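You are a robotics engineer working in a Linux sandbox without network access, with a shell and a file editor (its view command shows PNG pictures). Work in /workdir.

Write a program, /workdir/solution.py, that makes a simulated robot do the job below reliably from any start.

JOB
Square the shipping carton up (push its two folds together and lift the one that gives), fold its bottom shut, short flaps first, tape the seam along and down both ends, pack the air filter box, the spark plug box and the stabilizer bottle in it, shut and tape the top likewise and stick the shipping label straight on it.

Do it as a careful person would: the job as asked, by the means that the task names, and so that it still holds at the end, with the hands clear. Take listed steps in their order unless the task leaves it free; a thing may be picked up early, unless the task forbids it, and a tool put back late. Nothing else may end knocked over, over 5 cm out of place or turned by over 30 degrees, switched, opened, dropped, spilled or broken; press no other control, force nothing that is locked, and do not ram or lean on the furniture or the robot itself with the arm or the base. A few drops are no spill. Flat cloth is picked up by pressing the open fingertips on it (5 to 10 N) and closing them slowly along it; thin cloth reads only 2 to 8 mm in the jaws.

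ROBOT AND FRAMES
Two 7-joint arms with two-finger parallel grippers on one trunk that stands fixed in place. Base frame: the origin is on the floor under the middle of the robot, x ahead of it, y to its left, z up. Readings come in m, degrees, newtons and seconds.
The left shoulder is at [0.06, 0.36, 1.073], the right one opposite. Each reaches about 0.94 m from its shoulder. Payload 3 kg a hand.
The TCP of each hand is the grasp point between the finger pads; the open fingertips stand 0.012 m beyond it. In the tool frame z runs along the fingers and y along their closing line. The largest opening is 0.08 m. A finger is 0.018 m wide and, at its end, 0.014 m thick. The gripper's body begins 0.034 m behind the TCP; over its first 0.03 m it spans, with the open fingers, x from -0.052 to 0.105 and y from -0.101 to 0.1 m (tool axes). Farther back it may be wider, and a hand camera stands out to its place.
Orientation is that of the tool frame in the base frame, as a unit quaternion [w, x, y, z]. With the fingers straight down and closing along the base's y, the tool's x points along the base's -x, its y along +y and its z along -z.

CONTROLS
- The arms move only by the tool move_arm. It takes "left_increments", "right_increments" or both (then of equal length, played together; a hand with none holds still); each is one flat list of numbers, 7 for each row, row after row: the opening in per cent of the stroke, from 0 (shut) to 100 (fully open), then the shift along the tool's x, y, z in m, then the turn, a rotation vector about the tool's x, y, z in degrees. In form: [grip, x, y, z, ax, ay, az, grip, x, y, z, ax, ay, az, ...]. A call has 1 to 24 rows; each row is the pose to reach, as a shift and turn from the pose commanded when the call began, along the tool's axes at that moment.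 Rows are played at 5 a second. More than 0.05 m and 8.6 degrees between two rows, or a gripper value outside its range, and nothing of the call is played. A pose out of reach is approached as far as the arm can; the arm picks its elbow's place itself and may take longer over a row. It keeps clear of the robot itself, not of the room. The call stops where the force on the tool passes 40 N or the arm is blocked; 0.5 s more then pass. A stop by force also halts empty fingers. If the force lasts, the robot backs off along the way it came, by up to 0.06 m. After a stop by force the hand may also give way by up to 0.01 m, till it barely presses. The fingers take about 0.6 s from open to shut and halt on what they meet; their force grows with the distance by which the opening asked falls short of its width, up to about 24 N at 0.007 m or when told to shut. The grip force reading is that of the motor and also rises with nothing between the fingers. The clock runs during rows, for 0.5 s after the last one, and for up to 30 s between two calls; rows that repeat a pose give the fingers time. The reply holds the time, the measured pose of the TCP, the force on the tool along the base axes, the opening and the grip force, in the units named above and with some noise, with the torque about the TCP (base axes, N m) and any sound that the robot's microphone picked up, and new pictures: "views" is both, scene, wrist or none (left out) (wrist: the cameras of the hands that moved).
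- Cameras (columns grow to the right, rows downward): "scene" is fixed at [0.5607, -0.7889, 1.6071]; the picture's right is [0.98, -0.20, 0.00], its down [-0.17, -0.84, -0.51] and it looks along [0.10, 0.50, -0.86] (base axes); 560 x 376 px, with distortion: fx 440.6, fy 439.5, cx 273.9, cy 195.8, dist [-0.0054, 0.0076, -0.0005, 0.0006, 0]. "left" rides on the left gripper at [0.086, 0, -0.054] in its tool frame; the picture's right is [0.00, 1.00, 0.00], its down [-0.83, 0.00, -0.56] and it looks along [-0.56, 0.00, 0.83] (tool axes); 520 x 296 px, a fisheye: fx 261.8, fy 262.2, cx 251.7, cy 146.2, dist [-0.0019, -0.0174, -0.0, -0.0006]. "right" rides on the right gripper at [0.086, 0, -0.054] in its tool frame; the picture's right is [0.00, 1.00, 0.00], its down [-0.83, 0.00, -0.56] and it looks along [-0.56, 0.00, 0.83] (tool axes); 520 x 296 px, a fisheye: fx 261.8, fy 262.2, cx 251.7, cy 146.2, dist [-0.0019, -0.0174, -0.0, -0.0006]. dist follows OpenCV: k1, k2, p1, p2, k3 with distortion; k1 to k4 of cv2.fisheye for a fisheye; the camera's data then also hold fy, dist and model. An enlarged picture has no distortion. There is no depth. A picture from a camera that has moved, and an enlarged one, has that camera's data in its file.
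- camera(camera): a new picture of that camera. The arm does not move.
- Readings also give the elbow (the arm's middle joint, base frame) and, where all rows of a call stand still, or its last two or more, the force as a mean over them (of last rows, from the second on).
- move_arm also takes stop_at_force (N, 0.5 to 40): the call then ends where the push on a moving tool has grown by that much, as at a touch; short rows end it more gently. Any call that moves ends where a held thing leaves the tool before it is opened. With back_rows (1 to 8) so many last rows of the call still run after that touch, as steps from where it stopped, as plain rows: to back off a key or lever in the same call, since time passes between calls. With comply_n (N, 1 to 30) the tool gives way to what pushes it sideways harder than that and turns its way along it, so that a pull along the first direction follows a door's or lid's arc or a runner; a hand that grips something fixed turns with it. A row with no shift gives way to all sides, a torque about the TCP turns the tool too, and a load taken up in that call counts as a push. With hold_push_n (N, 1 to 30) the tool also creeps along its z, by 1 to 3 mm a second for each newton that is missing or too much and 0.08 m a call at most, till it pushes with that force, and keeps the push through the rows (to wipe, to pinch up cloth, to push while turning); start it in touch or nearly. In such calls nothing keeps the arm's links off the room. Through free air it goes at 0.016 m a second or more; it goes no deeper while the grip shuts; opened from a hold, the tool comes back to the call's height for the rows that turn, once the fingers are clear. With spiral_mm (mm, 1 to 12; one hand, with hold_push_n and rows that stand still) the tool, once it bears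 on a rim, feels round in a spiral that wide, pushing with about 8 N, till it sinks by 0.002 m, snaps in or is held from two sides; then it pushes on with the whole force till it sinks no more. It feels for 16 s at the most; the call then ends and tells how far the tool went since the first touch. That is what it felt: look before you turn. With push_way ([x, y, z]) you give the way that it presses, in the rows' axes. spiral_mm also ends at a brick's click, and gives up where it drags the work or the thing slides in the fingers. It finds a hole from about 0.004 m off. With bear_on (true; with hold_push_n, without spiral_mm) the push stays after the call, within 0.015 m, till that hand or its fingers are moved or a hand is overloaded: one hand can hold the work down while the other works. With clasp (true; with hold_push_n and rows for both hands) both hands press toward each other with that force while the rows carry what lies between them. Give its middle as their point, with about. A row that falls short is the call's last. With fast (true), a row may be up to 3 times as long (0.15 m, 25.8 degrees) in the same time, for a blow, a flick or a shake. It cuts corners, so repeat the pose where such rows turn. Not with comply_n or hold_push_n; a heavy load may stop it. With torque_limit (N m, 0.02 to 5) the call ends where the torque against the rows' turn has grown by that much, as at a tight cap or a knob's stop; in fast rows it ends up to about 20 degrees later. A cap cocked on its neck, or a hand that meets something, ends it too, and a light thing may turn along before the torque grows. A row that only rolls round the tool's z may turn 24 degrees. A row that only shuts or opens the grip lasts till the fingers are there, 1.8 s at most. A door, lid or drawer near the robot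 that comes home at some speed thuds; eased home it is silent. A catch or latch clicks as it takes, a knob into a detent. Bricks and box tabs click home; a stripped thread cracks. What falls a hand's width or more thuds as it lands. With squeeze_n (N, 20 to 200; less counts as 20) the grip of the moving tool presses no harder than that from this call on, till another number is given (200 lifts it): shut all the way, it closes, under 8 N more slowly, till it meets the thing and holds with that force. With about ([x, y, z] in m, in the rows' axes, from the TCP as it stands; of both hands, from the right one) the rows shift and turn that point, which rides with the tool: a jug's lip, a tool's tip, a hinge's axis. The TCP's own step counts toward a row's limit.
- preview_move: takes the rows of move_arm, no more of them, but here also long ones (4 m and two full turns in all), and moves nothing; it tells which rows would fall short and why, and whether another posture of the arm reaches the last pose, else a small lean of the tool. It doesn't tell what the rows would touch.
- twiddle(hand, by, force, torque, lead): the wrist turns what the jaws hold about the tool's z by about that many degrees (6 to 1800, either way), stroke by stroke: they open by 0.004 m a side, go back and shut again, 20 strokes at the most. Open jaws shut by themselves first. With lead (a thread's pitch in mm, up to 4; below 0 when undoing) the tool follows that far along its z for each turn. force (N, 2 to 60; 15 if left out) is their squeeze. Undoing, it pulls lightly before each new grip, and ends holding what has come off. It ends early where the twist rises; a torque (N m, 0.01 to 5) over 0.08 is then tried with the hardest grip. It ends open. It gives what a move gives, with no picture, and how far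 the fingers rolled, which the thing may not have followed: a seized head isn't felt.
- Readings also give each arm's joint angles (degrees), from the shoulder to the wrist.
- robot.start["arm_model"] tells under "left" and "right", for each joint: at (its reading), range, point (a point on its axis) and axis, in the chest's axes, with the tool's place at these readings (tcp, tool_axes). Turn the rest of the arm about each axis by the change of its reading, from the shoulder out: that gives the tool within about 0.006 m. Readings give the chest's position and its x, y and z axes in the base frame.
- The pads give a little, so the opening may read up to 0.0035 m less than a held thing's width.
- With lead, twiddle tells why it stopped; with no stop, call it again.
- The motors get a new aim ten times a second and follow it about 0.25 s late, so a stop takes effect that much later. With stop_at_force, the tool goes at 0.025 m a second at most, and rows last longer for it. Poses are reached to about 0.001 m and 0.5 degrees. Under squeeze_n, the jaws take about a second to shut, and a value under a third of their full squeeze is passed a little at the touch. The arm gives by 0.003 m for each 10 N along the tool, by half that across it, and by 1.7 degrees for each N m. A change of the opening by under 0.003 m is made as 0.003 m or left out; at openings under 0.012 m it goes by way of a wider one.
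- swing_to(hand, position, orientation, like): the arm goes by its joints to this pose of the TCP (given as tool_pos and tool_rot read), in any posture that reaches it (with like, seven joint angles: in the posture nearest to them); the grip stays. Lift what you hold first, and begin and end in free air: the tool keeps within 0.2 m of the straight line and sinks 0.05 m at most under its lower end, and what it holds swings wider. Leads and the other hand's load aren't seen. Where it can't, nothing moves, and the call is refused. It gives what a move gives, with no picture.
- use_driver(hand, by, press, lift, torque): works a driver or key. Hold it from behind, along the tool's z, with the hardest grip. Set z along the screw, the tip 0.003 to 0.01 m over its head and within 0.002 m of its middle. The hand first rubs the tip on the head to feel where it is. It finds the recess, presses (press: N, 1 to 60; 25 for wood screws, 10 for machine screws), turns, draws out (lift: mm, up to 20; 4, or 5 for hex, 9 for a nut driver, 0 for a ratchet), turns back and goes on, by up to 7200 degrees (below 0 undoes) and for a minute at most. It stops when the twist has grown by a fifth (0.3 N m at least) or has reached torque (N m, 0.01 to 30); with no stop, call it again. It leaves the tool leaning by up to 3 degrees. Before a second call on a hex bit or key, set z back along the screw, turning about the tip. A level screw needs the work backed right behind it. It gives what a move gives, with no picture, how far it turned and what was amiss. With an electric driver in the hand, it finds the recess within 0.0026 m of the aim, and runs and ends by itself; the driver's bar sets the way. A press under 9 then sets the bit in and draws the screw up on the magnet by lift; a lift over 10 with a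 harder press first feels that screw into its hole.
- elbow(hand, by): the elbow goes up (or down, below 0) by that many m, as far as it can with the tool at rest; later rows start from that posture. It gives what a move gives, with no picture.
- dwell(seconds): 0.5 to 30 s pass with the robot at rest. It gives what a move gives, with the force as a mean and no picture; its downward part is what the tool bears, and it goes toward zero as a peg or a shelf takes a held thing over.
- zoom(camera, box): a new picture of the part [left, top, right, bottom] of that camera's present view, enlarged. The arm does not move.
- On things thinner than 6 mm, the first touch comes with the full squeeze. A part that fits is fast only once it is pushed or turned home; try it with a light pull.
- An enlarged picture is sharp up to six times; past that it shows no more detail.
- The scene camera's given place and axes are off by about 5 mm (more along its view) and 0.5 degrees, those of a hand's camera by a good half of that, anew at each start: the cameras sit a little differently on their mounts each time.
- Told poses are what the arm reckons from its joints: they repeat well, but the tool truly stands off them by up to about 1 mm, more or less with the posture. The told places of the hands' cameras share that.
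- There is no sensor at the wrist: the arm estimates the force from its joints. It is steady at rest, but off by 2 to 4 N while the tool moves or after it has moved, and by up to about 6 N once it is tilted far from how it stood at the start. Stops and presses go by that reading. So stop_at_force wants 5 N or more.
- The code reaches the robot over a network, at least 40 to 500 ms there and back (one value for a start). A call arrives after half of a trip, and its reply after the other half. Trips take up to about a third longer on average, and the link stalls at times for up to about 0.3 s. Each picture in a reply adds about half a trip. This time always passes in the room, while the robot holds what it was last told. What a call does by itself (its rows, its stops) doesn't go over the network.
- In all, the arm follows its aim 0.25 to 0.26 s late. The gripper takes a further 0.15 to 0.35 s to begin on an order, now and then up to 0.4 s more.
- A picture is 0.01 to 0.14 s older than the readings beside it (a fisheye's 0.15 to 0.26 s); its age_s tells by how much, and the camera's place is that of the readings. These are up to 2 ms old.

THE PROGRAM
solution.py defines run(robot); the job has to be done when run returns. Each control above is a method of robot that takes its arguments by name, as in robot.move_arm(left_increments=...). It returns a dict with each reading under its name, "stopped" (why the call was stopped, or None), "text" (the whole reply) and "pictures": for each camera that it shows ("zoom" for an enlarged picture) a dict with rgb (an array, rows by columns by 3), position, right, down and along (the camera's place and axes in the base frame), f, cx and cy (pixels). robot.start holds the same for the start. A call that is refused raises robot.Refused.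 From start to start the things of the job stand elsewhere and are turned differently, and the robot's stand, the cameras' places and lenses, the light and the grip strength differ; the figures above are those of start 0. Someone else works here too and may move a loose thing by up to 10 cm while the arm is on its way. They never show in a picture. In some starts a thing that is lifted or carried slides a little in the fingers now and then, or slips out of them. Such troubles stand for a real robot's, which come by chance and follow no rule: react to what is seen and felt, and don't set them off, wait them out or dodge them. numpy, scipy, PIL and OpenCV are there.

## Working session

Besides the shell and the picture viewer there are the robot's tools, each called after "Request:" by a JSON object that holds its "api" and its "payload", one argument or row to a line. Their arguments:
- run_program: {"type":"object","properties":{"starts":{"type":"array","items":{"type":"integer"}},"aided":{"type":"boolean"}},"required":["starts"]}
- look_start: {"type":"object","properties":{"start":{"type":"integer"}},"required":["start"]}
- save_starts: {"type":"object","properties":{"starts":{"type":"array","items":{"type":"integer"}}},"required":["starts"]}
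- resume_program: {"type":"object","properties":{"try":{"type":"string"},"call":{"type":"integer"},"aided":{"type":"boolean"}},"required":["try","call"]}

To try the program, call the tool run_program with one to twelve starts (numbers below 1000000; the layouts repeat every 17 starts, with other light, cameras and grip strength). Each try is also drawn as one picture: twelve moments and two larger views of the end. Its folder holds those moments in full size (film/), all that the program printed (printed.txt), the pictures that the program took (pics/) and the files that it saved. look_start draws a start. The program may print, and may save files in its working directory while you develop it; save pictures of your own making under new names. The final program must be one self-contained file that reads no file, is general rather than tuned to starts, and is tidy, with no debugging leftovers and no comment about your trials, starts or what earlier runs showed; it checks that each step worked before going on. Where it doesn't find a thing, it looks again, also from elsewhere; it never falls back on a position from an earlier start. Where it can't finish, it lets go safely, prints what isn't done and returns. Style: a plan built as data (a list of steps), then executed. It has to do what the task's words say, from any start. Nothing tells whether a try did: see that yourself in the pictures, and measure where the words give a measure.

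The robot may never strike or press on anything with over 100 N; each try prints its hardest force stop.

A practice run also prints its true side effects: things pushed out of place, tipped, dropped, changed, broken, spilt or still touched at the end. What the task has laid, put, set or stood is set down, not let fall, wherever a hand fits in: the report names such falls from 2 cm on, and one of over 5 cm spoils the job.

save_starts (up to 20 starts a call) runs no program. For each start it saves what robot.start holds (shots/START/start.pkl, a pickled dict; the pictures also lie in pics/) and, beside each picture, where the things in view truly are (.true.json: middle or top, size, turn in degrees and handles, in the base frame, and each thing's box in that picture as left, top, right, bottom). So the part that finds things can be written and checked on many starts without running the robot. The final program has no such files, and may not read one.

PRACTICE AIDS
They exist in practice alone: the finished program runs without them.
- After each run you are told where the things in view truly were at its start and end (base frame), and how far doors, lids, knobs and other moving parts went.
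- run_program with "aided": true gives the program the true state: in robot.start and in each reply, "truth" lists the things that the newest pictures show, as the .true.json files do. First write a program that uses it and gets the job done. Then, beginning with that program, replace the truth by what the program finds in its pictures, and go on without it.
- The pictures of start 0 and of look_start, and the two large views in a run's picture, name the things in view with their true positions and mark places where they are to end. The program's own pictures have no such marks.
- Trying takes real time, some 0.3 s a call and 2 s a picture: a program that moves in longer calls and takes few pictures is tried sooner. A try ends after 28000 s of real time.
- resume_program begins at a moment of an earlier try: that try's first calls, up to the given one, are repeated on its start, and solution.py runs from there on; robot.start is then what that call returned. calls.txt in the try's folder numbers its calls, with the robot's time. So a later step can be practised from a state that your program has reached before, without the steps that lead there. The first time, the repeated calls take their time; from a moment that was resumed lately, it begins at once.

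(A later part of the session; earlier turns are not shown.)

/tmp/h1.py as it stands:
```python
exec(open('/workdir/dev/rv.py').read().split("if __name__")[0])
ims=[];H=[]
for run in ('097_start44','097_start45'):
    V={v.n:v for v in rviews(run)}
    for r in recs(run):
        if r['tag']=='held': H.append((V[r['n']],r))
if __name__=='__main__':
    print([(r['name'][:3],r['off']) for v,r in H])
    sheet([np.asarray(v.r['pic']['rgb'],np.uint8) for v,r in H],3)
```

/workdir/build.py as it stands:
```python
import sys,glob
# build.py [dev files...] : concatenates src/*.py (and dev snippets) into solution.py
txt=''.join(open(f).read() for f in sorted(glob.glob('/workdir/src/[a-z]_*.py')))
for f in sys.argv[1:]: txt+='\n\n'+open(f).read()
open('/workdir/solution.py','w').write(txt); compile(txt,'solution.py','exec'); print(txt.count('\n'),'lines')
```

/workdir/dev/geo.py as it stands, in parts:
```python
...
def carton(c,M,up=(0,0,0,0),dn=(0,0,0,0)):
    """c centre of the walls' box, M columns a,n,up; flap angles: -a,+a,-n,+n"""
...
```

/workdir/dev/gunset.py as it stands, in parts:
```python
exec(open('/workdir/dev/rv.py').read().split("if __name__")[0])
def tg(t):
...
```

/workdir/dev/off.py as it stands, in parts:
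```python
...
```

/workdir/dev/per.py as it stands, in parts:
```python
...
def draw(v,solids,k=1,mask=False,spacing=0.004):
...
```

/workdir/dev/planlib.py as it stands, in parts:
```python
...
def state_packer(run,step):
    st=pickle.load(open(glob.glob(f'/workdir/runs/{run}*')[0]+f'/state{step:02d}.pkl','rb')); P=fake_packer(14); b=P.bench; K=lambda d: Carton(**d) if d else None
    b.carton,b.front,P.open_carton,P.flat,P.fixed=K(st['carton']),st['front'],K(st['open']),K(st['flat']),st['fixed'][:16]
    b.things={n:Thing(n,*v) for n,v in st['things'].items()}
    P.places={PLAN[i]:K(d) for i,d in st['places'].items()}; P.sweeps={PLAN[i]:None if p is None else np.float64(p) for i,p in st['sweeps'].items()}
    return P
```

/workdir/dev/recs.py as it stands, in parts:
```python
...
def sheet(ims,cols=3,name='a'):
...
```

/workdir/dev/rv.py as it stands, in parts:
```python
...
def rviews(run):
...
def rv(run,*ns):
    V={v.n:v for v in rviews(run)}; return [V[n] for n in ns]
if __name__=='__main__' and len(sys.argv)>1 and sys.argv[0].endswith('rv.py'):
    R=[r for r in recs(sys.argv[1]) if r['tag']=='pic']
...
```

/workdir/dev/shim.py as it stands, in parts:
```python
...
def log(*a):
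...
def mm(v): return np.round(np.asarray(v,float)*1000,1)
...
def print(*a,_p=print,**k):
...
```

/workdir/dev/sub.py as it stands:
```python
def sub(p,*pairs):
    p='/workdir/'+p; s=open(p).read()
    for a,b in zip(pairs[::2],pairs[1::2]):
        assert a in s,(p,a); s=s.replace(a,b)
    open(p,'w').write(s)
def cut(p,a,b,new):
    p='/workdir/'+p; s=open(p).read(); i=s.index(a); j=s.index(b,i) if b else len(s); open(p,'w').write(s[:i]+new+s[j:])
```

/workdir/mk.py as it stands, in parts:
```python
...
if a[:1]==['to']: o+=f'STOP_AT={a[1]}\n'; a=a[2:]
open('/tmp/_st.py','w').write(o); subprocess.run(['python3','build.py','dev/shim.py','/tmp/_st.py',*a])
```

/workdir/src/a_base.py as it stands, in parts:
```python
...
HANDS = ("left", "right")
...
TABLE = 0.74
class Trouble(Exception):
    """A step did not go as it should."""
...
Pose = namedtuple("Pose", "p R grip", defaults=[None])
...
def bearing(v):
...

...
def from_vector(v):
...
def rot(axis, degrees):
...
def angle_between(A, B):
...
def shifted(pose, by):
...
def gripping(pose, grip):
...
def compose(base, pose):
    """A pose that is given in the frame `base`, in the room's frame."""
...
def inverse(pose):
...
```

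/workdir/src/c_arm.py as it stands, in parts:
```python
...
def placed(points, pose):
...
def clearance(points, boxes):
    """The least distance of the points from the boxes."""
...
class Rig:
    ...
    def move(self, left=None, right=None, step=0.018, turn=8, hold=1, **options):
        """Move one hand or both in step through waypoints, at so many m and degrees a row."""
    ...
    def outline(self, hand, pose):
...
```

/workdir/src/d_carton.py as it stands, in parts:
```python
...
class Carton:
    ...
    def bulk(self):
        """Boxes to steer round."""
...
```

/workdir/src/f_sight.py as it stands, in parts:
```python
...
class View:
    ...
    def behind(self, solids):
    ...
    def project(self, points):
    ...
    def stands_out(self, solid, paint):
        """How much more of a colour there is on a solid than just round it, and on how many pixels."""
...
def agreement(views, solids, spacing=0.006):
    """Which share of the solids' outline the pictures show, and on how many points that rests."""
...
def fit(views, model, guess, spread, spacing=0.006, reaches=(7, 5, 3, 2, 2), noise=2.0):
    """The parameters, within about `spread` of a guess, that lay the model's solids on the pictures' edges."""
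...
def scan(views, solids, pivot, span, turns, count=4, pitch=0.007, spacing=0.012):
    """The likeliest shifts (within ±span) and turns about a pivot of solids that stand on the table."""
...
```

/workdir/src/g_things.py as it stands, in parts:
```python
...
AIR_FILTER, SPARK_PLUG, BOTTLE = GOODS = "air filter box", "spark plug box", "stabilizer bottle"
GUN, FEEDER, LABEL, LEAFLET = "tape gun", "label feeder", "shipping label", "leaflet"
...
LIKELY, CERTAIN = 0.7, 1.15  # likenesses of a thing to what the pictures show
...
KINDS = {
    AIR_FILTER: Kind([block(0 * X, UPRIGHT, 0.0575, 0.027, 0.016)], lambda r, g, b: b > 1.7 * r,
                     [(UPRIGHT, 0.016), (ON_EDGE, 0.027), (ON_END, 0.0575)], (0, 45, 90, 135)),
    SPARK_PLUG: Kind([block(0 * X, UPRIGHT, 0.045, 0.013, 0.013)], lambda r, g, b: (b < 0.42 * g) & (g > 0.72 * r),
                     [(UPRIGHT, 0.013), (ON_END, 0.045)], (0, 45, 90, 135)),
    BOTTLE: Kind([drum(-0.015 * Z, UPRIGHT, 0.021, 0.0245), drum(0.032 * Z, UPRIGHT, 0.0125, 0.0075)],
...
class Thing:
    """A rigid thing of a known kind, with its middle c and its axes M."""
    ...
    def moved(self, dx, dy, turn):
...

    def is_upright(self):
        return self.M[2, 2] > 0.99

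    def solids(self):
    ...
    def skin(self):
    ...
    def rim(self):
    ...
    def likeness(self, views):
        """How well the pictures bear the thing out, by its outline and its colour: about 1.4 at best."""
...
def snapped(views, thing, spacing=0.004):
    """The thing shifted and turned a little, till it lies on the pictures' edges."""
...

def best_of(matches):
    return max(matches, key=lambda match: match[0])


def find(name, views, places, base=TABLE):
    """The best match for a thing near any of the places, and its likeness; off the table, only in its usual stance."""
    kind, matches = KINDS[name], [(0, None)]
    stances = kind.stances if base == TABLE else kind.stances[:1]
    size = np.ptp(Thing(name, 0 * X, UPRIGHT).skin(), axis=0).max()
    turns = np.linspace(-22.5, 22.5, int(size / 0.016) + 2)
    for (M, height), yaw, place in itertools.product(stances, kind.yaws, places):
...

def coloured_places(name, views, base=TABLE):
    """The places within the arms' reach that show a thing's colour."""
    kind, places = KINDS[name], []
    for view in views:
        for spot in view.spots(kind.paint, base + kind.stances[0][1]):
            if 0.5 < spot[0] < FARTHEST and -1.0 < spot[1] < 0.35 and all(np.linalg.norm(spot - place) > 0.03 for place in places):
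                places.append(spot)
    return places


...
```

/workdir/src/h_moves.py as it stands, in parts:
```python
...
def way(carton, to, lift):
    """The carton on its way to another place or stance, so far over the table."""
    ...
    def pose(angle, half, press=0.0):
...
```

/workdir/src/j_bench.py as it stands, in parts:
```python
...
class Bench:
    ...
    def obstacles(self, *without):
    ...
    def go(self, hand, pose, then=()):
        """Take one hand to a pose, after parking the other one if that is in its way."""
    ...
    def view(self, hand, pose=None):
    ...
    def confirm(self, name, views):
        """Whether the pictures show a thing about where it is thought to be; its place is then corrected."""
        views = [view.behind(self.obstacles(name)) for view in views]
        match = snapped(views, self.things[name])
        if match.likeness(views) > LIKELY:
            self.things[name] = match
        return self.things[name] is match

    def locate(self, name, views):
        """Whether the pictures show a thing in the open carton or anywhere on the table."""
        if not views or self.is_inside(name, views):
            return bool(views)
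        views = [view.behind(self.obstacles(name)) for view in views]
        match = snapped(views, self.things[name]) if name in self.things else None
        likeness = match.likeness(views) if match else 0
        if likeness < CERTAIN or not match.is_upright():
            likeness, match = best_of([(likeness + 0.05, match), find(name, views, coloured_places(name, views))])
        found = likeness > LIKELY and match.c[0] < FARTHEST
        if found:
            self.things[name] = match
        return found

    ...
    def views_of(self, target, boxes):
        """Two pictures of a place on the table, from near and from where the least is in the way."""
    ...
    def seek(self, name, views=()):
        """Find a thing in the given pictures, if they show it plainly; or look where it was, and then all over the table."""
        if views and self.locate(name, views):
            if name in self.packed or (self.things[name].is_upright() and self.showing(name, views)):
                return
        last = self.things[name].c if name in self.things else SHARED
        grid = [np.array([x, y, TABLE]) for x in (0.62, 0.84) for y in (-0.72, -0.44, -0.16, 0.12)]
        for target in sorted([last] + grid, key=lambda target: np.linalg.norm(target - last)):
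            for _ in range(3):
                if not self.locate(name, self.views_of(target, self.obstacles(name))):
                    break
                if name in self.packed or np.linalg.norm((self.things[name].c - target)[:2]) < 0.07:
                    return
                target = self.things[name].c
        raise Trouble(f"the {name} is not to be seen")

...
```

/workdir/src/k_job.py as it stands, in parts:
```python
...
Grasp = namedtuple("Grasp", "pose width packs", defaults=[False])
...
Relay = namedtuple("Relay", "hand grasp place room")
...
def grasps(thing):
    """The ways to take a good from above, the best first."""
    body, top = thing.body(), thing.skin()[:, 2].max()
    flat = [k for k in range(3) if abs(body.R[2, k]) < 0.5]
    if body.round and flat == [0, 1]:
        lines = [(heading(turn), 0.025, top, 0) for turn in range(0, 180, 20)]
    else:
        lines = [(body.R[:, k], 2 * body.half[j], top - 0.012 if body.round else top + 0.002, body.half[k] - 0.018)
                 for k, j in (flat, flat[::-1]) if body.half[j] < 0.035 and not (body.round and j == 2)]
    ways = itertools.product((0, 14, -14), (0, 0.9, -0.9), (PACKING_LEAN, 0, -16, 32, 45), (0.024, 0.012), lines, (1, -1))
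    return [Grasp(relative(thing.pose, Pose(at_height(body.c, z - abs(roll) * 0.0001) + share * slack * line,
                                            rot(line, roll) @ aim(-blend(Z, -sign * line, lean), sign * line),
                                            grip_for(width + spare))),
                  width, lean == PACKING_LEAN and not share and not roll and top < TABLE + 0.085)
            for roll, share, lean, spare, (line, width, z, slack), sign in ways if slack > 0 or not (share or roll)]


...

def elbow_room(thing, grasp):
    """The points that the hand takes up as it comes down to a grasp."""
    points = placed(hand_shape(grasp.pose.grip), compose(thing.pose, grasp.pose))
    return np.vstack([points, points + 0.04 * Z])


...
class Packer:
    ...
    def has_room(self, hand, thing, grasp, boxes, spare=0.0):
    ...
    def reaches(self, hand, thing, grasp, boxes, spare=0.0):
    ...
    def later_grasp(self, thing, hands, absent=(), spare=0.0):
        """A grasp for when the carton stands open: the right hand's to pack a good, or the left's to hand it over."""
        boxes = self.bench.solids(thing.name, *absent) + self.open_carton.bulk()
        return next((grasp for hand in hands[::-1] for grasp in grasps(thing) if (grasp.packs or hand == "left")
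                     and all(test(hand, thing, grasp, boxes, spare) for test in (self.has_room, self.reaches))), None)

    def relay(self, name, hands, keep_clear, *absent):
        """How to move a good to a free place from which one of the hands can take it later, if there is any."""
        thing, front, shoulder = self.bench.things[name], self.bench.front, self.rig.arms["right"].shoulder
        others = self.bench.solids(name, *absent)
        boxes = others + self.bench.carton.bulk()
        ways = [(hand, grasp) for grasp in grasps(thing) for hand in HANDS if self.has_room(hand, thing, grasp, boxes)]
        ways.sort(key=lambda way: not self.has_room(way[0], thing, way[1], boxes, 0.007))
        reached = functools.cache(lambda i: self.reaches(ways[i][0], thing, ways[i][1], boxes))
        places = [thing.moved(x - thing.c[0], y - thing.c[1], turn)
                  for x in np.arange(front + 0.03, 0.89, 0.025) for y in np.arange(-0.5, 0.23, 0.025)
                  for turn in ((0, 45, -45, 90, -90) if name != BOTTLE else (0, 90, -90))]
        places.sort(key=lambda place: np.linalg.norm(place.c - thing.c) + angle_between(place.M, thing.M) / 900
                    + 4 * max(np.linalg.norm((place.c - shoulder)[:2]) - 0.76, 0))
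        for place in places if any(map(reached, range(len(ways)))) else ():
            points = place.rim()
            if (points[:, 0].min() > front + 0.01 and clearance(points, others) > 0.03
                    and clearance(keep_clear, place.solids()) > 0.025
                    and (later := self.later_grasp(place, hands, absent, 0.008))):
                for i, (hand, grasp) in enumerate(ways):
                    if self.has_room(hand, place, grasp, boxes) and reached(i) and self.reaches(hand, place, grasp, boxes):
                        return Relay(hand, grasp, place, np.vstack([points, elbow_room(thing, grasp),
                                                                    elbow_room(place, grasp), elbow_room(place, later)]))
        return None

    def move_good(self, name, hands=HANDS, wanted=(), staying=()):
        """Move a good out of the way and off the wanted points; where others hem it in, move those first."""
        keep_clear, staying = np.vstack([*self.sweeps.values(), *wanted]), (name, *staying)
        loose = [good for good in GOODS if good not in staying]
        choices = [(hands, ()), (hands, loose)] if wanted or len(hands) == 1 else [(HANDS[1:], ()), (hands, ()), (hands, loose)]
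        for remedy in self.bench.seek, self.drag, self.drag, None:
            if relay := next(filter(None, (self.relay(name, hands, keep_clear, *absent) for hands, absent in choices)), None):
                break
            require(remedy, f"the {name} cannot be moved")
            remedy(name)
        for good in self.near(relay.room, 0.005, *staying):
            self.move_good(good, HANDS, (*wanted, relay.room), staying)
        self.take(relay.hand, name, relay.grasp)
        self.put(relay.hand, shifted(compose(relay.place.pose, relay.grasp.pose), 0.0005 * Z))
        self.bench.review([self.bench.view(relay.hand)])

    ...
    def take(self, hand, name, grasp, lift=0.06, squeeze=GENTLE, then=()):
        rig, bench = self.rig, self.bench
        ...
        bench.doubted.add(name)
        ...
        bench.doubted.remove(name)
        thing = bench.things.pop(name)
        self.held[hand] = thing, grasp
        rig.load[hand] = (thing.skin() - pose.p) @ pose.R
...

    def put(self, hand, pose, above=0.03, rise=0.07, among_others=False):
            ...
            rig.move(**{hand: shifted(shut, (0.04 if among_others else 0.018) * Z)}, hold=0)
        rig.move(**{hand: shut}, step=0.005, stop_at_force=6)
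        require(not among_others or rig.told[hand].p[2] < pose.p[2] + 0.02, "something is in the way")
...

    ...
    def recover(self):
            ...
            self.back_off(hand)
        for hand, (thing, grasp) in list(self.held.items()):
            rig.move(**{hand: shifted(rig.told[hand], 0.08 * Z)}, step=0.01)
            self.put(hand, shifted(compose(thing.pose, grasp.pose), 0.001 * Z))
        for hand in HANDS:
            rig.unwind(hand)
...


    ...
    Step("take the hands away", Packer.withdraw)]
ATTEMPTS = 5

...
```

View /workdir/v/a.png

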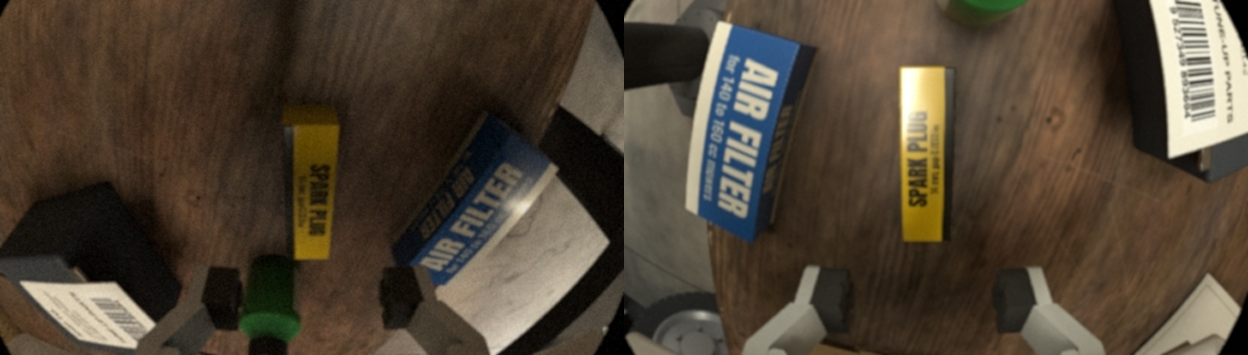

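```bash
cd /workdir && cat > /tmp/h3.py <<'E'
exec(open('/workdir/dev/rv.py').read().split("if __name__")[0]); import time,re
def parts(t,views):
    s,c=agreement(views,t.solids(),0.004); return round(s*c/(c+10),2), round(views[0].stands_out(t.solids()[0],t.kind.paint)[0],2)
out=[]
for run in ['097_start45','094_start44','094_start46','094_start48','094_start45','093_start36','093_start41','094_start50']:
    V={v.n:v for v in rviews(run)}
    for l in open(f'runs/{run}/log.txt'):
        m=re.match(r'\[(\d+) .*confirm (\w+) .*\] (\D+) c\[',l)
        if m:
            v=V[int(m[1])]; t=v.things[m[3]]; b=v.behind([s for n,o in v.things.items() if n!=m[3] for s in o.solids()]+v.K.bulk())
            wrong=[parts(snapped([b],t.moved(*d)),[b]) for d in ((0.03,0.03,0),(-0.03,0.02,20))]
            out.append(f"{m[3][:3]} {m[2][0]} {parts(snapped([b],t),[b])} w{max(wrong)}".replace('np.float64',''))
print(re.sub(r'[(),]','',' | '.join(sorted(out))))
E
python3 /tmp/h3.py; python3 dev/rv.py 093_start40 2>&1 | tr -d "'(" | tr ')' '\n' | awk -F, '$2>120 && $2<200{printf "%s%s", $2,$3}'; grep -E "STOP|TROUBLE|sought" runs/093_start40/log.txt | sed -n 1,9p | cut -c1-120
```

```text
air F 0.18 0.31 w0.27 0.24 | air F 0.21 0.3 w0.28 0.23 | air F 0.23 0.32 w0.27 0.24 | air F 0.26 0.14 w0.16 0.36 | air T 0.6 0.28 w0.46 0.08 | air T 0.64 0.47 w0.34 -0.07 | air T 0.66 0.42 w0.34 0.06 | air T 0.67 0.37 w0.37 -0.09 | air T 0.68 0.4 w0.22 0.15 | air T 0.69 0.39 w0.36 -0.03 | air T 0.69 0.39 w0.38 -0.1 | air T 0.69 0.46 w0.23 0.17 | air T 0.69 0.48 w0.39 0.08 | air T 0.7 0.33 w0.24 -0.08 | air T 0.71 0.33 w0.29 -0.08 | air T 0.72 0.44 w0.24 0.01 | air T 0.73 0.3 w0.41 -0.08 | air T 0.73 0.33 w0.27 -0.08 | air T 0.75 0.52 w0.36 0.3 | air T 0.79 0.36 w0.53 0.12 | air T 0.81 0.44 w0.27 0.25 |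 spa F 0.23 -0.0 w0.22 0.0 | spa F 0.34 0.34 w0.16 -0.09 | spa T 0.45 0.54 w0.28 -0.08 | spa T 0.54 0.6 w0.22 -0.07 | spa T 0.55 0.53 w0.23 -0.21 | spa T 0.56 0.72 w0.23 0.0 | spa T 0.61 0.44 w0.26 -0.08 | spa T 0.62 0.27 w0.31 -0.02 | spa T 0.62 0.47 w0.18 0.26 | spa T 0.62 0.9 w0.21 -0.01 | spa T 0.65 0.62 w0.24 0.25 | spa T 0.65 0.71 w0.26 0.0 | spa T 0.66 0.3 w0.24 -0.04 | spa T 0.68 0.56 w0.24 0.04 | spa T 0.69 0.54 w0.18 -0.07 | spa T 0.7 0.52 w0.23 -0.13 | spa T 0.71 0.43 w0.27 0.02 | spa T 0.76 0.81 w0.38 -0.22 | sta T 0.56 0.46 w0.23 0.02 | sta T 0.65 0.44 w0.22 -0.13 | sta T 0.67 0.44 w0.2 -0.02 | sta T 0.67 0.5 w0.19 -0.1 | sta T 0.69 0.44 w0.18 -0.0 | sta T 0.7 0.46 w0.2 -0.12 | sta T 0.71 0.44 w0.22 -0.12 | sta T 0.71 0.45 w0.23 -0.13 | sta T 0.71 0.51 w0.22 0.02 | sta T 0.72 0.44 w0.26 -0.13 | sta T 0.72 0.45 w0.19 -0.08 | sta T 0.72 0.45 w0.21 -0.09 | sta T 0.72 0.47 w0.19 -0.13 | sta T 0.73 0.44 w0.16 -0.08 | sta T 0.73 0.5 w0.18 -0.02 | sta T 0.76 0.46 w0.15 -0.03 | tap T 0.53 0.78 w0.25 0.14 | tap T 0.58 0.91 w0.21 0.12 | tap T 0.59 0.98 w0.24 -0.35 | tap T 0.61 0.98 w0.26 -0.36 | tap T 0.62 0.92 w0.19 0.26 | tap T 0.65 0.97 w0.27 -0.24 | tap T 0.66 0.97 w0.19 0.0 | tap T 0.67 0.98 w0.2 0.0 | tap T 0.68 0.96 w0.25 -0.24 | tap T 0.69 0.94 w0.25 -0.08 | tap T 0.69 0.94 w0.29 -0.24 | tap T 0.69 0.95 w0.26 -0.25 | tap T 0.69 0.95 w0.28 -0.37 | tap T 0.69 0.97 w0.26 -0.36 | tap T 0.69 0.97 w0.26 -0.38 | tap T 0.72 0.95 w0.27 -0.35
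 122 r 124 r 126 r 128 r 130 r 132 l 134 l 136 r 138 r 140 l 142 l 144 r 146 r 148 r 150 r 153 l 154 r 156 r 158 r 160 r 162 r 165 r 167 r 169 r 171 r 173 l 175 l 177 r 179 r 181 l 183 l 185 r 187 r 189 r 191 r 197 r 199 r[109 362s]    STOP stopped in row 6 (right hand): the held thing left the tool; the commanded pose is now the measured o
[109 362s]    TROUBLE the right arm stopped short (stopped in row 6 (right hand): the held thing left the tool; the comm
[150 452s]    TROUBLE the tape gun is not to be seen
[191 540s]    TROUBLE the tape gun is not to be seen
[191 540s]    TROUBLE there is no room to get at the tape gun
[231 628s]    TROUBLE the tape gun is not to be seen
[273 722s]    TROUBLE the tape gun is not to be seen
[273 722s]    TROUBLE there is no room to get at the tape gun
[316 816s]    TROUBLE the tape gun is not to be seen
```

```bash
cd /workdir && grep -n "def draw" -A12 dev/per.py dev/*.py | head -20; cat > /tmp/h4.py <<'E'
exec(open('/workdir/dev/rv.py').read().split("if __name__")[0])
v,=rv('097_start45',86); t=v.things[SPARK_PLUG]; b=v.behind([s for n,o in v.things.items() if n!=SPARK_PLUG for s in o.solids()]+v.K.bulk())
s=snapped([b],t); print(s.c-t.c,t.likeness([b]),s.likeness([b]),v.mount)
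ims=[]
for x in (t,s):
    im=cv2.resize(np.asarray(v.r['pic']['rgb'],np.uint8),None,fx=2,fy=2,interpolation=cv2.INTER_CUBIC)
    for o in (x,v.things[AIR_FILTER]):
        for p in v.project(v.outline(o.solids(),0.002)[2]): cv2.circle(im,tuple(np.int32(p*2+0.5)),1,(255,0,255),-1)
    ims.append(im[:480,100:800])
sheet(ims,2)
E
python3 /tmp/h4.py; tail -4 runs/097_start45/trace.txt | cut -c1-12,95-200
```

```text
dev/per.py:13:def draw(v,solids,k=1,mask=False,spacing=0.004):
dev/per.py-14-    im=np.clip(v.rgb*(210/np.percentile(v.rgb,97)),0,255).astype(np.uint8)
dev/per.py-15-    if mask: im[~v.usable]//=2
dev/per.py-16-    if k!=1: im=cv2.resize(im,None,fx=k,fy=k,interpolation=cv2.INTER_CUBIC)
dev/per.py-17-    if solids:
dev/per.py-18-        P=v.outline(solids,spacing)[2]
dev/per.py-19-        for u,w in (v.project(P)+.5)*k-.5: cv2.circle(im,(int(round(u)),int(round(w))),0 if k<2 else 1,(0,255,255),-1)
dev/per.py-20-    return im
dev/per.py-21-def calibrated(run):
dev/per.py-22-    V,M,T=survey_views(run); t=T['shipping carton']; K=lying(np.array(t['centre'])+0.075*heading(t['yaw']),t['yaw'],2)
dev/per.py-23-    def model(q):
dev/per.py-24-        M['left'][:]=q[3:9]; M['right'][:]=q[9:]; return K.moved(*q[:3]).solids()
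dev/per.py-25-    q=fit(V,model,[0]*15,[.02,.02,5]+([.003]*3+[.0055]*3)*2,reaches=(9,7,5,3,2,2),noise=4); model(q)
--
dev/per.py:13:def draw(v,solids,k=1,mask=False,spacing=0.004):
dev/per.py-14-    im=np.clip(v.rgb*(210/np.percentile(v.rgb,97)),0,255).astype(np.uint8)
dev/per.py-15-    if mask: im[~v.usable]//=2
dev/per.py-16-    if k!=1: im=cv2.resize(im,None,fx=k,fy=k,interpolation=cv2.INTER_CUBIC)
dev/per.py-17-    if solids:
dev/per.py-18-        P=v.outline(solids,spacing)[2]
[-0. -0.  0.] 0.5536490028348728 0.6824496570461555 [ 0.001 -0.002  0.002  0.003  0.002 -0.002]
83 172.1 cam | r [ 0.4195 -0.6202  1.0804] F[0 0 0] g79.9/0 q[-31 -18  -5 137  -2  61 -34]
84 177.2 movr [ 0.4199 -0.6202  1.0803] F[-1  0  0] g79.9/0 q[-31 -18  -5 137  -2  61 -34]
85 182.7 mov 0.7345 -0.0213  0.8384] F[ 0  1 -2] g49.6/0 q[12 54 16 75  4 51 95]
86 182.7 cam 0.7345 -0.0213  0.8384] F[ 0  1 -2] g49.6/0 q[12 54 16 75  4 51 95]
```

View /workdir/v/a.png

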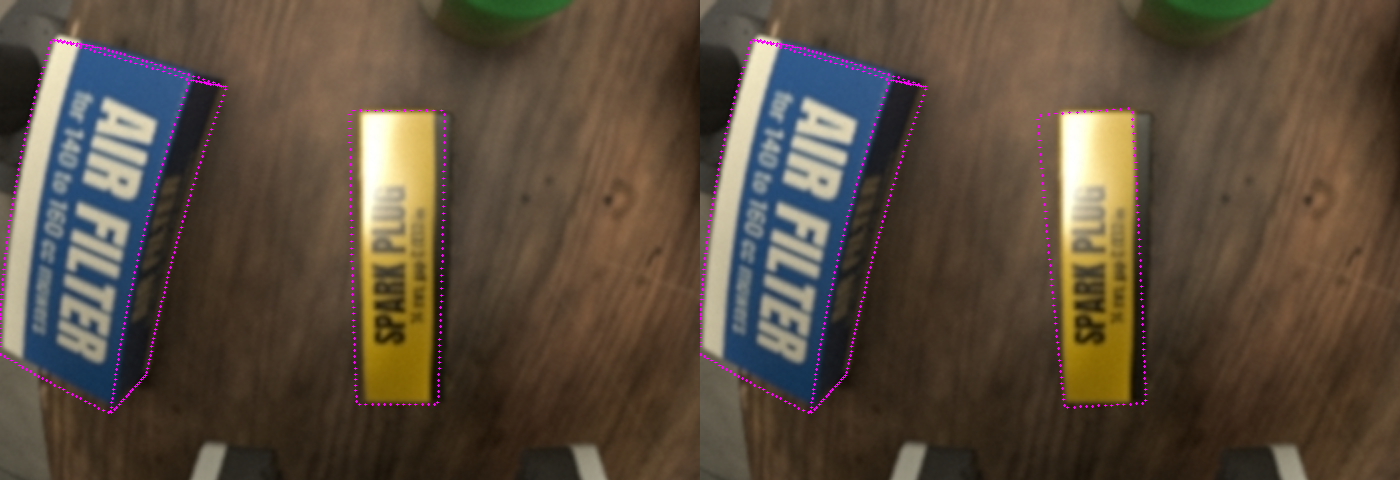

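```bash
cd /workdir && python3 - <<'E'
exec(open('dev/sub.py').read())
sub('src/g_things.py',
'''    def is_upright(self):
        return self.M[2, 2] > 0.99
''','''    def tilted(self, about_x, about_y):
        """The same thing tilted, with its lowest point on the table."""
        thing = Thing(self.name, self.c, from_vector(np.radians([about_x, about_y, 0])) @ self.M)
        return Thing(self.name, self.c + (TABLE - thing.skin()[:, 2].min()) * Z, thing.M)

    def levelled(self):
        """The same thing in the nearest of the stances in which it rests by itself."""
        up = max((self.M @ M[2] * sign for M, _ in self.kind.stances for sign in (1, -1)), key=lambda up: up[2])
        return self.tilted(*Rotation.align_vectors([Z], [up])[0].as_rotvec(degrees=True)[:2])

    def is_upright(self):
        return self.M[2, 2] > 0.99
''',
'''def best_of(matches):
    return max(matches, key=lambda match: match[0])

''','''def best_of(matches):
    return max(matches, key=lambda match: match[0])


def find_nearby(views, thing):
    """The best match for a thing about where it is thought to be, and its likeness."""
    matches = [snapped(views, thing.moved(*0.003 * way)) for way in (0 * X, X, -X, Y, -Y)]
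    return best_of((match.likeness(views), match) for match in matches)

''',
'''def coloured_places(''','''def find_propped(name, views, places):
    """The best match for a thing that leans on something near any of the places, and its likeness."""
    kind, matches = KINDS[name], [(0, None)]
    tilts = [angle * axis[:2] for angle in (-40, -20, 20, 40) for axis in (X, Y)]
    for (M, _), tilt, yaw, place in itertools.product(kind.stances, tilts, kind.yaws, places):
        thing = Thing(name, place, M).tilted(*tilt).moved(0, 0, yaw)
        thing = thing.moved(*scan(views, thing.solids(), thing.c, kind.span + 0.02, range(-20, 21, 8), 1, 0.008)[0])
        matches.append((thing.likeness(views), thing))
    for _, thing in sorted(matches[1:], key=lambda match: -match[0])[:30]:
        for _ in range(2):
            v = fit(views, lambda v: thing.moved(*v[:3]).tilted(*v[3:]).solids(), np.zeros(5), [0.01, 0.01, 8, 8, 8], 0.004)
            thing = thing.moved(*v[:3]).tilted(*v[3:])
        matches.append((thing.likeness(views), thing))
    return best_of(matches)


def coloured_places(''')
sub('src/j_bench.py','''        views = [view.behind(self.obstacles(name)) for view in views]
        match = snapped(views, self.things[name])
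        if match.likeness(views) > LIKELY:
            self.things[name] = match
        return self.things[name] is match
''','''        likeness, match = find_nearby([view.behind(self.obstacles(name)) for view in views], self.things[name])
        if likeness > LIKELY:
            self.things[name] = match
        return likeness > LIKELY
''')
E
python3 build.py; cat > /tmp/h5.py <<'E'
exec(open('/workdir/dev/rv.py').read().split("if __name__")[0]); import time
def beh(vs,name): return [v.behind([s for n,o in v.things.items() if n!=name for s in o.solids()]+v.K.bulk()) for v in vs]
v,=rv('097_start45',86); l,m=find_nearby(beh([v],SPARK_PLUG),v.things[SPARK_PLUG]); print(l,m.c,bearing(m.M[:,0]))
ims=[]
for run,name,prs in (('094_start44',AIR_FILTER,[(322,324),(326,328)]),('093_start40',GUN,[(116,118),(120,122),(124,126)])):
    V={v.n:v for v in rviews(run)}
    print([n for n in V if 108<n<125])
    for pr in prs:
        if not all(n in V for n in pr): continue
        vs=beh([V[n] for n in pr],name); pl=coloured_places(name,vs); t=time.time(); a=find(name,vs,pl); t1=time.time(); l,m=find_propped(name,vs,pl)
        print(pr,len(pl),round(a[0],2),round(t1-t,1),'propped',round(l,2),m and (m.c.round(3),m.M[2].round(2)),round(time.time()-t1,1))
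        if m: ims+=[draw(v,m.solids()) for v in vs]
sheet(ims,3)
E
python3 /tmp/h5.py
```

```text
2341 lines
0.9294042093109167 [0.73  0.008 0.753] 103.62636034082963
[112, 113, 123, 124]
(322, 324) 2 0.64 1.2 propped 1.18 (array([0.769, 0.04 , 0.791]), array([ 0.69, -0.  ,  0.72])) 5.4
(326, 328) 4 0.68 1.8 propped 1.04 (array([0.769, 0.04 , 0.792]), array([ 0.7 , -0.02,  0.71])) 8.6
[116, 118, 120, 122, 124]
(116, 118) 0 0 0.0 propped 0 None 0.0
(120, 122) 0 0 0.0 propped 0 None 0.0
(124, 126) 0 0 0.0 propped 0 None 0.0
```

View /workdir/v/a.png

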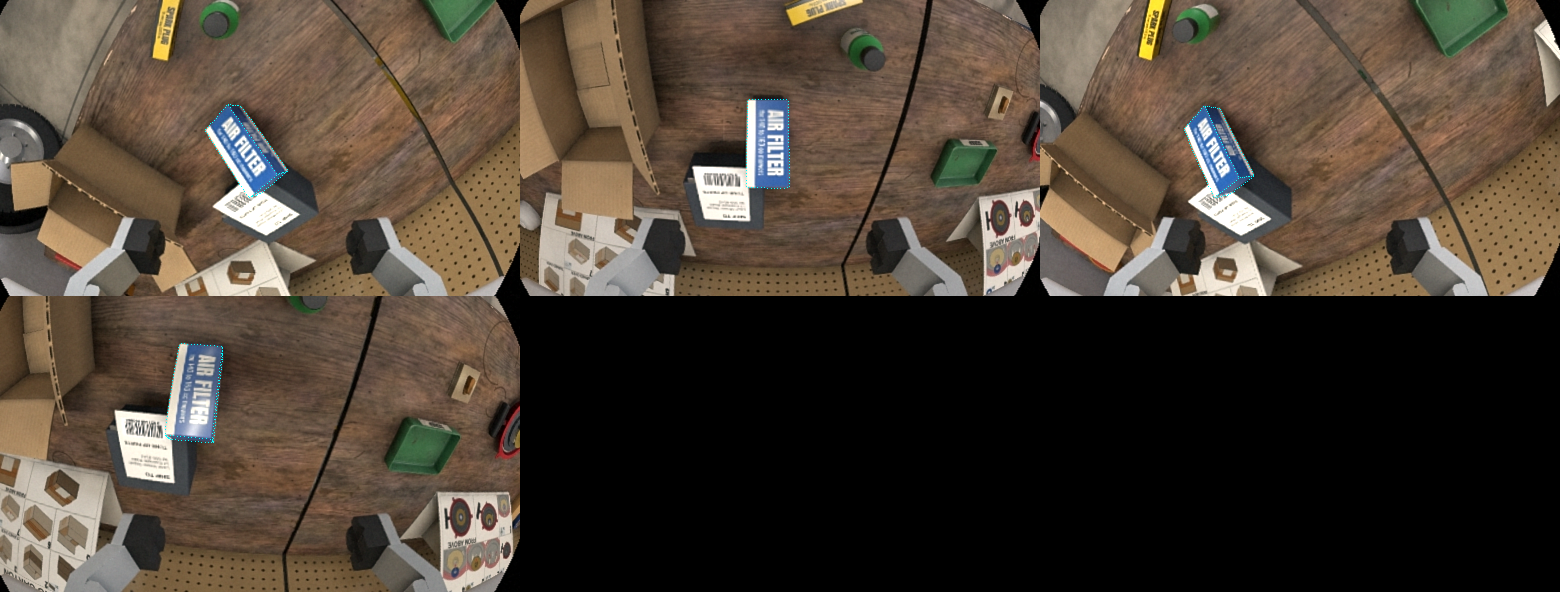

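```bash
cd /workdir && python3 dev/rv.py 093_start40 1 116 118 120 122 124 126 140 142 144
```

```text
(no output)
```

View /workdir/v/a.png

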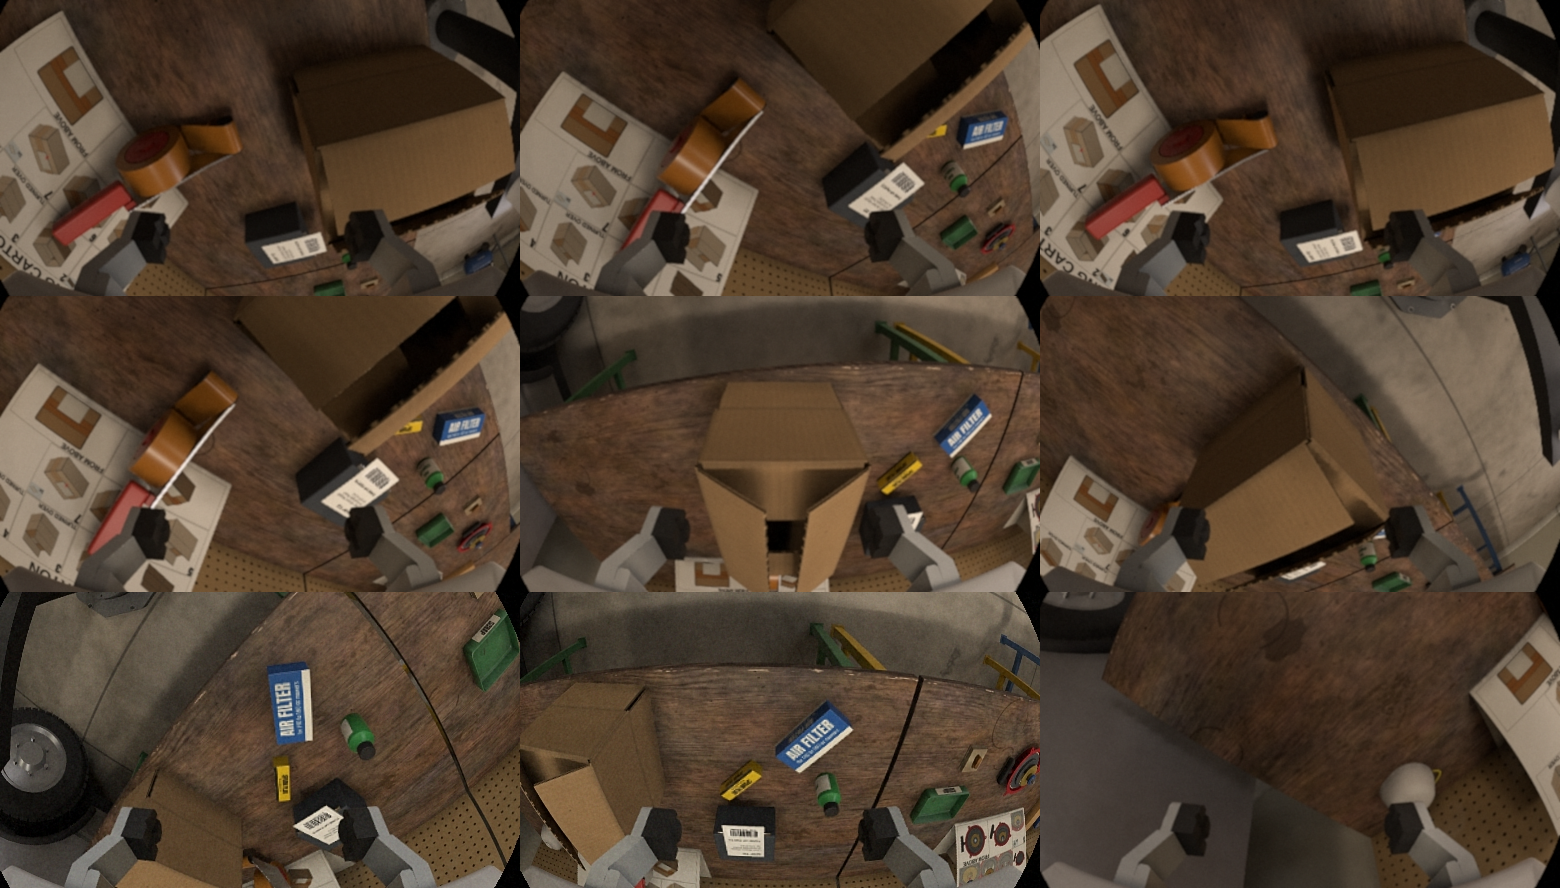

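```bash
cd /workdir && python3 - <<'E'
exec(open('dev/sub.py').read())
sub('src/g_things.py','''        """The same thing in the nearest of the stances in which it rests by itself."""
        up = max((self.M @ M[2] * sign for M, _ in self.kind.stances for sign in (1, -1)), key=lambda up: up[2])
        return self.tilted(*Rotation.align_vectors([Z], [up])[0].as_rotvec(degrees=True)[:2])
''','''        """The same thing in a near and low stance in which it rests by itself."""
        ups = [(sign * self.M @ M[2], height) for M, height in self.kind.stances for sign in (1, -1)]
        _, up = best_of((up[2] - 4 * height, up) for up, height in ups)
        return self.tilted(*Rotation.align_vectors([Z], [up])[0].as_rotvec(degrees=True)[:2])

    def is_propped(self):
        return angle_between(self.M, self.levelled().M) > 3

    def is_under(self, carton):
        """Whether one of the carton's flaps is in the way straight up."""
        column = [self.rim() * [1, 1, 0] + (TABLE + up) * Z for up in (0.11, 0.13, 0.15, 0.17)]
        return clearance(column, carton.solids()) < 0.018
''')
sub('src/j_bench.py','''    def locate(self, name, views):
        """Whether the pictures show a thing in the open carton or anywhere on the table."""''',
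'''    def locate(self, name, views, thorough=False):
        """Whether the pictures show a thing in the open carton or anywhere on the table; if thorough, also propped up."""''',
'''        found = likeness > LIKELY and''','''        if thorough and likeness < LIKELY + 0.15 and name != FEEDER:
            leaning, propped = find_propped(name, views, coloured_places(name, views))
            likeness, match = best_of([(likeness, match), (leaning - 0.2, propped)])
        found = likeness > LIKELY and''',
'self.views_of(target, self.obstacles(name))):','self.views_of(target, self.obstacles(name)), thorough=True):')
sub('src/k_job.py','''    body, top = thing.body(), thing.skin()[:, 2].max()
''','''    thing = thing.levelled()
    body, top = thing.body(), thing.skin()[:, 2].max()
''',
'''def elbow_room(''','''def seen_slide(view, hand_pose, name, grasp):
    """How far a picture shows a good to have slid along the tool's x and z, and the grasp that makes."""
    def slid(v):
        return compose(Pose(v[0] * X + v[1] * Z, rot(Y, v[2])), inverse(grasp.pose))

    def held(v):
        return Thing(name, *compose(hand_pose, slid(v))[:2])

    slides = [fit([view], lambda v: held(v).solids(), [along, 0, turn], [0.008, 0.003, 10], 0.004)
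              for along in np.arange(-0.06, 0.061, 0.006) for turn in (0, -25, 25)]
    best = max(slides, key=lambda v: held(v).likeness([view]) - 0.004 * abs(v[2]) - min(15 * abs(v[0]), 0.15))
    return np.hypot(*best[:2]), grasp._replace(pose=gripping(inverse(slid(best)), grasp.pose.grip))


def elbow_room(''',
'''        boxes = self.bench.solids(thing.name, *absent) + self.open_carton.bulk()
        return next(''','''        if thing.is_propped() or thing.is_under(self.open_carton):
            return None
        boxes = self.bench.solids(thing.name, *absent) + self.open_carton.bulk()
        return next(''')
cut('src/k_job.py','    def relay(self','    def move_good(','''    def free_places(self, thing, others):
        """The places on the table that have room for a good, the handiest first."""
        thing, front, shoulder = thing.levelled(), self.bench.front, self.rig.arms["right"].shoulder
        places = [thing.moved(x - thing.c[0], y - thing.c[1], turn)
                  for x in np.arange(front + 0.03, 0.89, 0.025) for y in np.arange(-0.5, 0.23, 0.025)
                  for turn in ((0, 45, -45, 90, -90) if thing.name != BOTTLE else (0, 90, -90))]
        places.sort(key=lambda place: np.linalg.norm(place.c - thing.c) + angle_between(place.M, thing.M) / 900
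                    + 4 * max(np.linalg.norm((place.c - shoulder)[:2]) - 0.76, 0))
        return (place for place in places if place.rim()[:, 0].min() > front + 0.01
                and clearance(place.rim(), others) > 0.03 and not place.is_under(self.bench.carton))

    def relay(self, name, hands, keep_clear, *absent):
        """How to move a good to a free place from which one of the hands can take it later, if there is any."""
        thing, others = self.bench.things[name], self.bench.solids(name, *absent)
        boxes = others + self.bench.carton.bulk()
        ways = [(hand, grasp) for grasp in grasps(thing) for hand in HANDS if self.has_room(hand, thing, grasp, boxes)]
        ways.sort(key=lambda way: not self.has_room(way[0], thing, way[1], boxes, 0.007))
        reached = functools.cache(lambda i: self.reaches(ways[i][0], thing, ways[i][1], boxes))
        for place in self.free_places(thing, others) if any(map(reached, range(len(ways)))) else ():
            if clearance(keep_clear, place.solids()) > 0.025 and (later := self.later_grasp(place, hands, absent, 0.008)):
                for i, (hand, grasp) in enumerate(ways):
                    if self.has_room(hand, place, grasp, boxes) and reached(i) and self.reaches(hand, place, grasp, boxes):
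                        return Relay(hand, grasp, place, np.vstack([place.rim(), elbow_room(thing, grasp),
                                                                    elbow_room(place, grasp), elbow_room(place, later)]))
        return None

''')
cut('src/k_job.py','        thing = bench.things.pop(name)\n','        rig.move(**{hand: shut}, step=0.005','''        self.hold(hand, bench.things.pop(name), grasp)
        rig.move(**{hand: shifted(rig.told[hand], lift * Z)}, step=0.012)

    def hold(self, hand, thing, grasp):
        """Note what a hand holds, and how."""
        self.held[hand] = thing.levelled() if thing.name in GOODS else thing, grasp
        self.rig.load[hand] = placed(placed(thing.skin(), inverse(thing.pose)), inverse(grasp.pose))

    def check_hold(self, hand):
        """See that a good is still held as it was taken."""
        thing, grasp = self.held[hand]
        if thing.name in GOODS:
            slide, grasp = seen_slide(self.bench.view(hand), self.rig.pose(hand), thing.name, grasp)
            if slide > 0.01:
                self.hold(hand, thing, grasp)
                raise Trouble(f"the {thing.name} has slid in the jaws")

    def put_by(self, hand):
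        """Put what a hand holds back where it was, or as near as there is room for the way it is held."""
        (thing, grasp), boxes = self.held[hand], self.bench.obstacles()
        places = self.free_places(thing, boxes) if thing.name in GOODS else ()
        place = next((place for place in places if self.has_room(hand, place, grasp, boxes)
                      and self.reaches(hand, place, grasp, boxes)), thing)
        self.put(hand, shifted(compose(place.pose, grasp.pose), 0.001 * Z))

    def put(self, hand, pose, above=0.08, rise=0.07, among_others=False):
        """Set down what a hand holds, with the hand at a pose and opening to that pose's grip."""
        rig, shut = self.rig, gripping(pose, 0)
        if above:
            self.bench.go(hand, shifted(shut, above * Z), [shut])
            self.check_hold(hand)
            rig.move(**{hand: shifted(shut, (0.04 if among_others else 0.018) * Z)}, hold=0)
''')
sub('src/k_job.py','''        for hand, (thing, grasp) in list(self.held.items()):
            rig.move(**{hand: shifted(rig.told[hand], 0.08 * Z)}, step=0.01)
            self.put(hand, shifted(compose(thing.pose, grasp.pose), 0.001 * Z))
''','''        for hand in list(self.held):
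            rig.move(**{hand: shifted(rig.told[hand], 0.06 * Z)}, step=0.01)
            self.put_by(hand)
''','ATTEMPTS = 5','ATTEMPTS = 6')
open('dev/shim.py','a').write('''
_ss=seen_slide
def seen_slide(v,p,name,g):
    r=_ss(v,p,name,g); log('   in jaws',name,mm(r[0]),round(angle_between(r[1].pose.R,g.pose.R))); return r
''')
E
sed -n '/def take(/,/def drop_from_mind/p' src/k_job.py | head -16; python3 build.py; cat > /tmp/h6.py <<'E'
__name__='x'; exec(open('/tmp/h1.py').read())
print([(r['off'],round(seen_slide(v,Pose(*v.r['told'][v.hand][:2]),r['name'],Grasp(Pose(*r['grasp']),0))[0]*1000)) for v,r in H])
E
python3 /tmp/h6.py; cat dev/plantest.py
```

```text
    def take(self, hand, name, grasp, lift=0.06, squeeze=GENTLE, then=()):
        rig, bench = self.rig, self.bench
        planned = compose(bench.things[name].pose, grasp.pose)
        bench.go(hand, shifted(planned, 0.07 * Z), [planned, *then])
        bench.doubted.add(name)
        require(bench.confirm(name, [bench.view(hand)]), f"the {name} is not where it was")
        pose = compose(bench.things[name].pose, grasp.pose)
        rig.move(**{hand: [shifted(pose, 0.06 * Z), shifted(pose, 0.025 * Z)]}, hold=0)
        require(not rig.move(**{hand: pose}, step=0.005, stop_at_force=9), f"the hand met something at the {name}")
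        rig.set_grip(hand, 0, squeeze_n=squeeze)
        require(abs(rig.gap(hand) + 0.0015 - grasp.width) < 0.005, f"the {name} is not between the jaws")
        bench.doubted.remove(name)
        self.hold(hand, bench.things.pop(name), grasp)
        rig.move(**{hand: shifted(rig.told[hand], lift * Z)}, step=0.012)

    def hold(self, hand, thing, grasp):
2393 lines
[(0, 5), (0.015, 17), (-0.03, 37), (0, 1), (0, 1), (0.015, 15), (-0.03, 29), (0, 2), (0.015, 13)]
exec(open('/workdir/dev/planlib.py').read())
for n in map(int,sys.argv[1:]):
    t0=time.time(); P=fake_packer(n); b=P.bench
    b.review=lambda v: [b.packed.__setitem__(k,b.things.pop(k)) for k in list(b.things) if k in GOODS and np.linalg.norm((b.things[k].c-b.carton.c)[:2])<.1 and b.carton.skew>80]
    try:
        P.arrange(None); P.log.append('|')
        for s in PLAN[2:]:
            if s.action is Packer.pack: P.pack(s)
            elif s.strokes and s.action is Packer.handle or s.action is Packer.tape:
                if s.action is Packer.tape:
                    K=b.carton; g=compose(b.things[GUN].pose,GUN_GRASP); P.log.append(f"[tape({K.c[0]*100:.0f},{K.c[1]*100:.0f},{K.yaw:.0f}) ease{P.rig.best_ease('right',path_of('right',taping(K,K))):.0f} gun{P.rig.arms['right'].stretch(g.p,g.R[:,2]):.3f}/{P.rig.best_ease('right',[shifted(g,.07*Z),g]):.0f}]")
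                P.bench.carton=P.outcome(s,P.bench.carton)
            if len(P.sweeps)>1: P.sweeps.pop(s,None)
    except Trouble as e: P.log.append('!!!'+str(e))
    print(n,f'{time.time()-t0:.0f}s',*P.log,flush=True)
```

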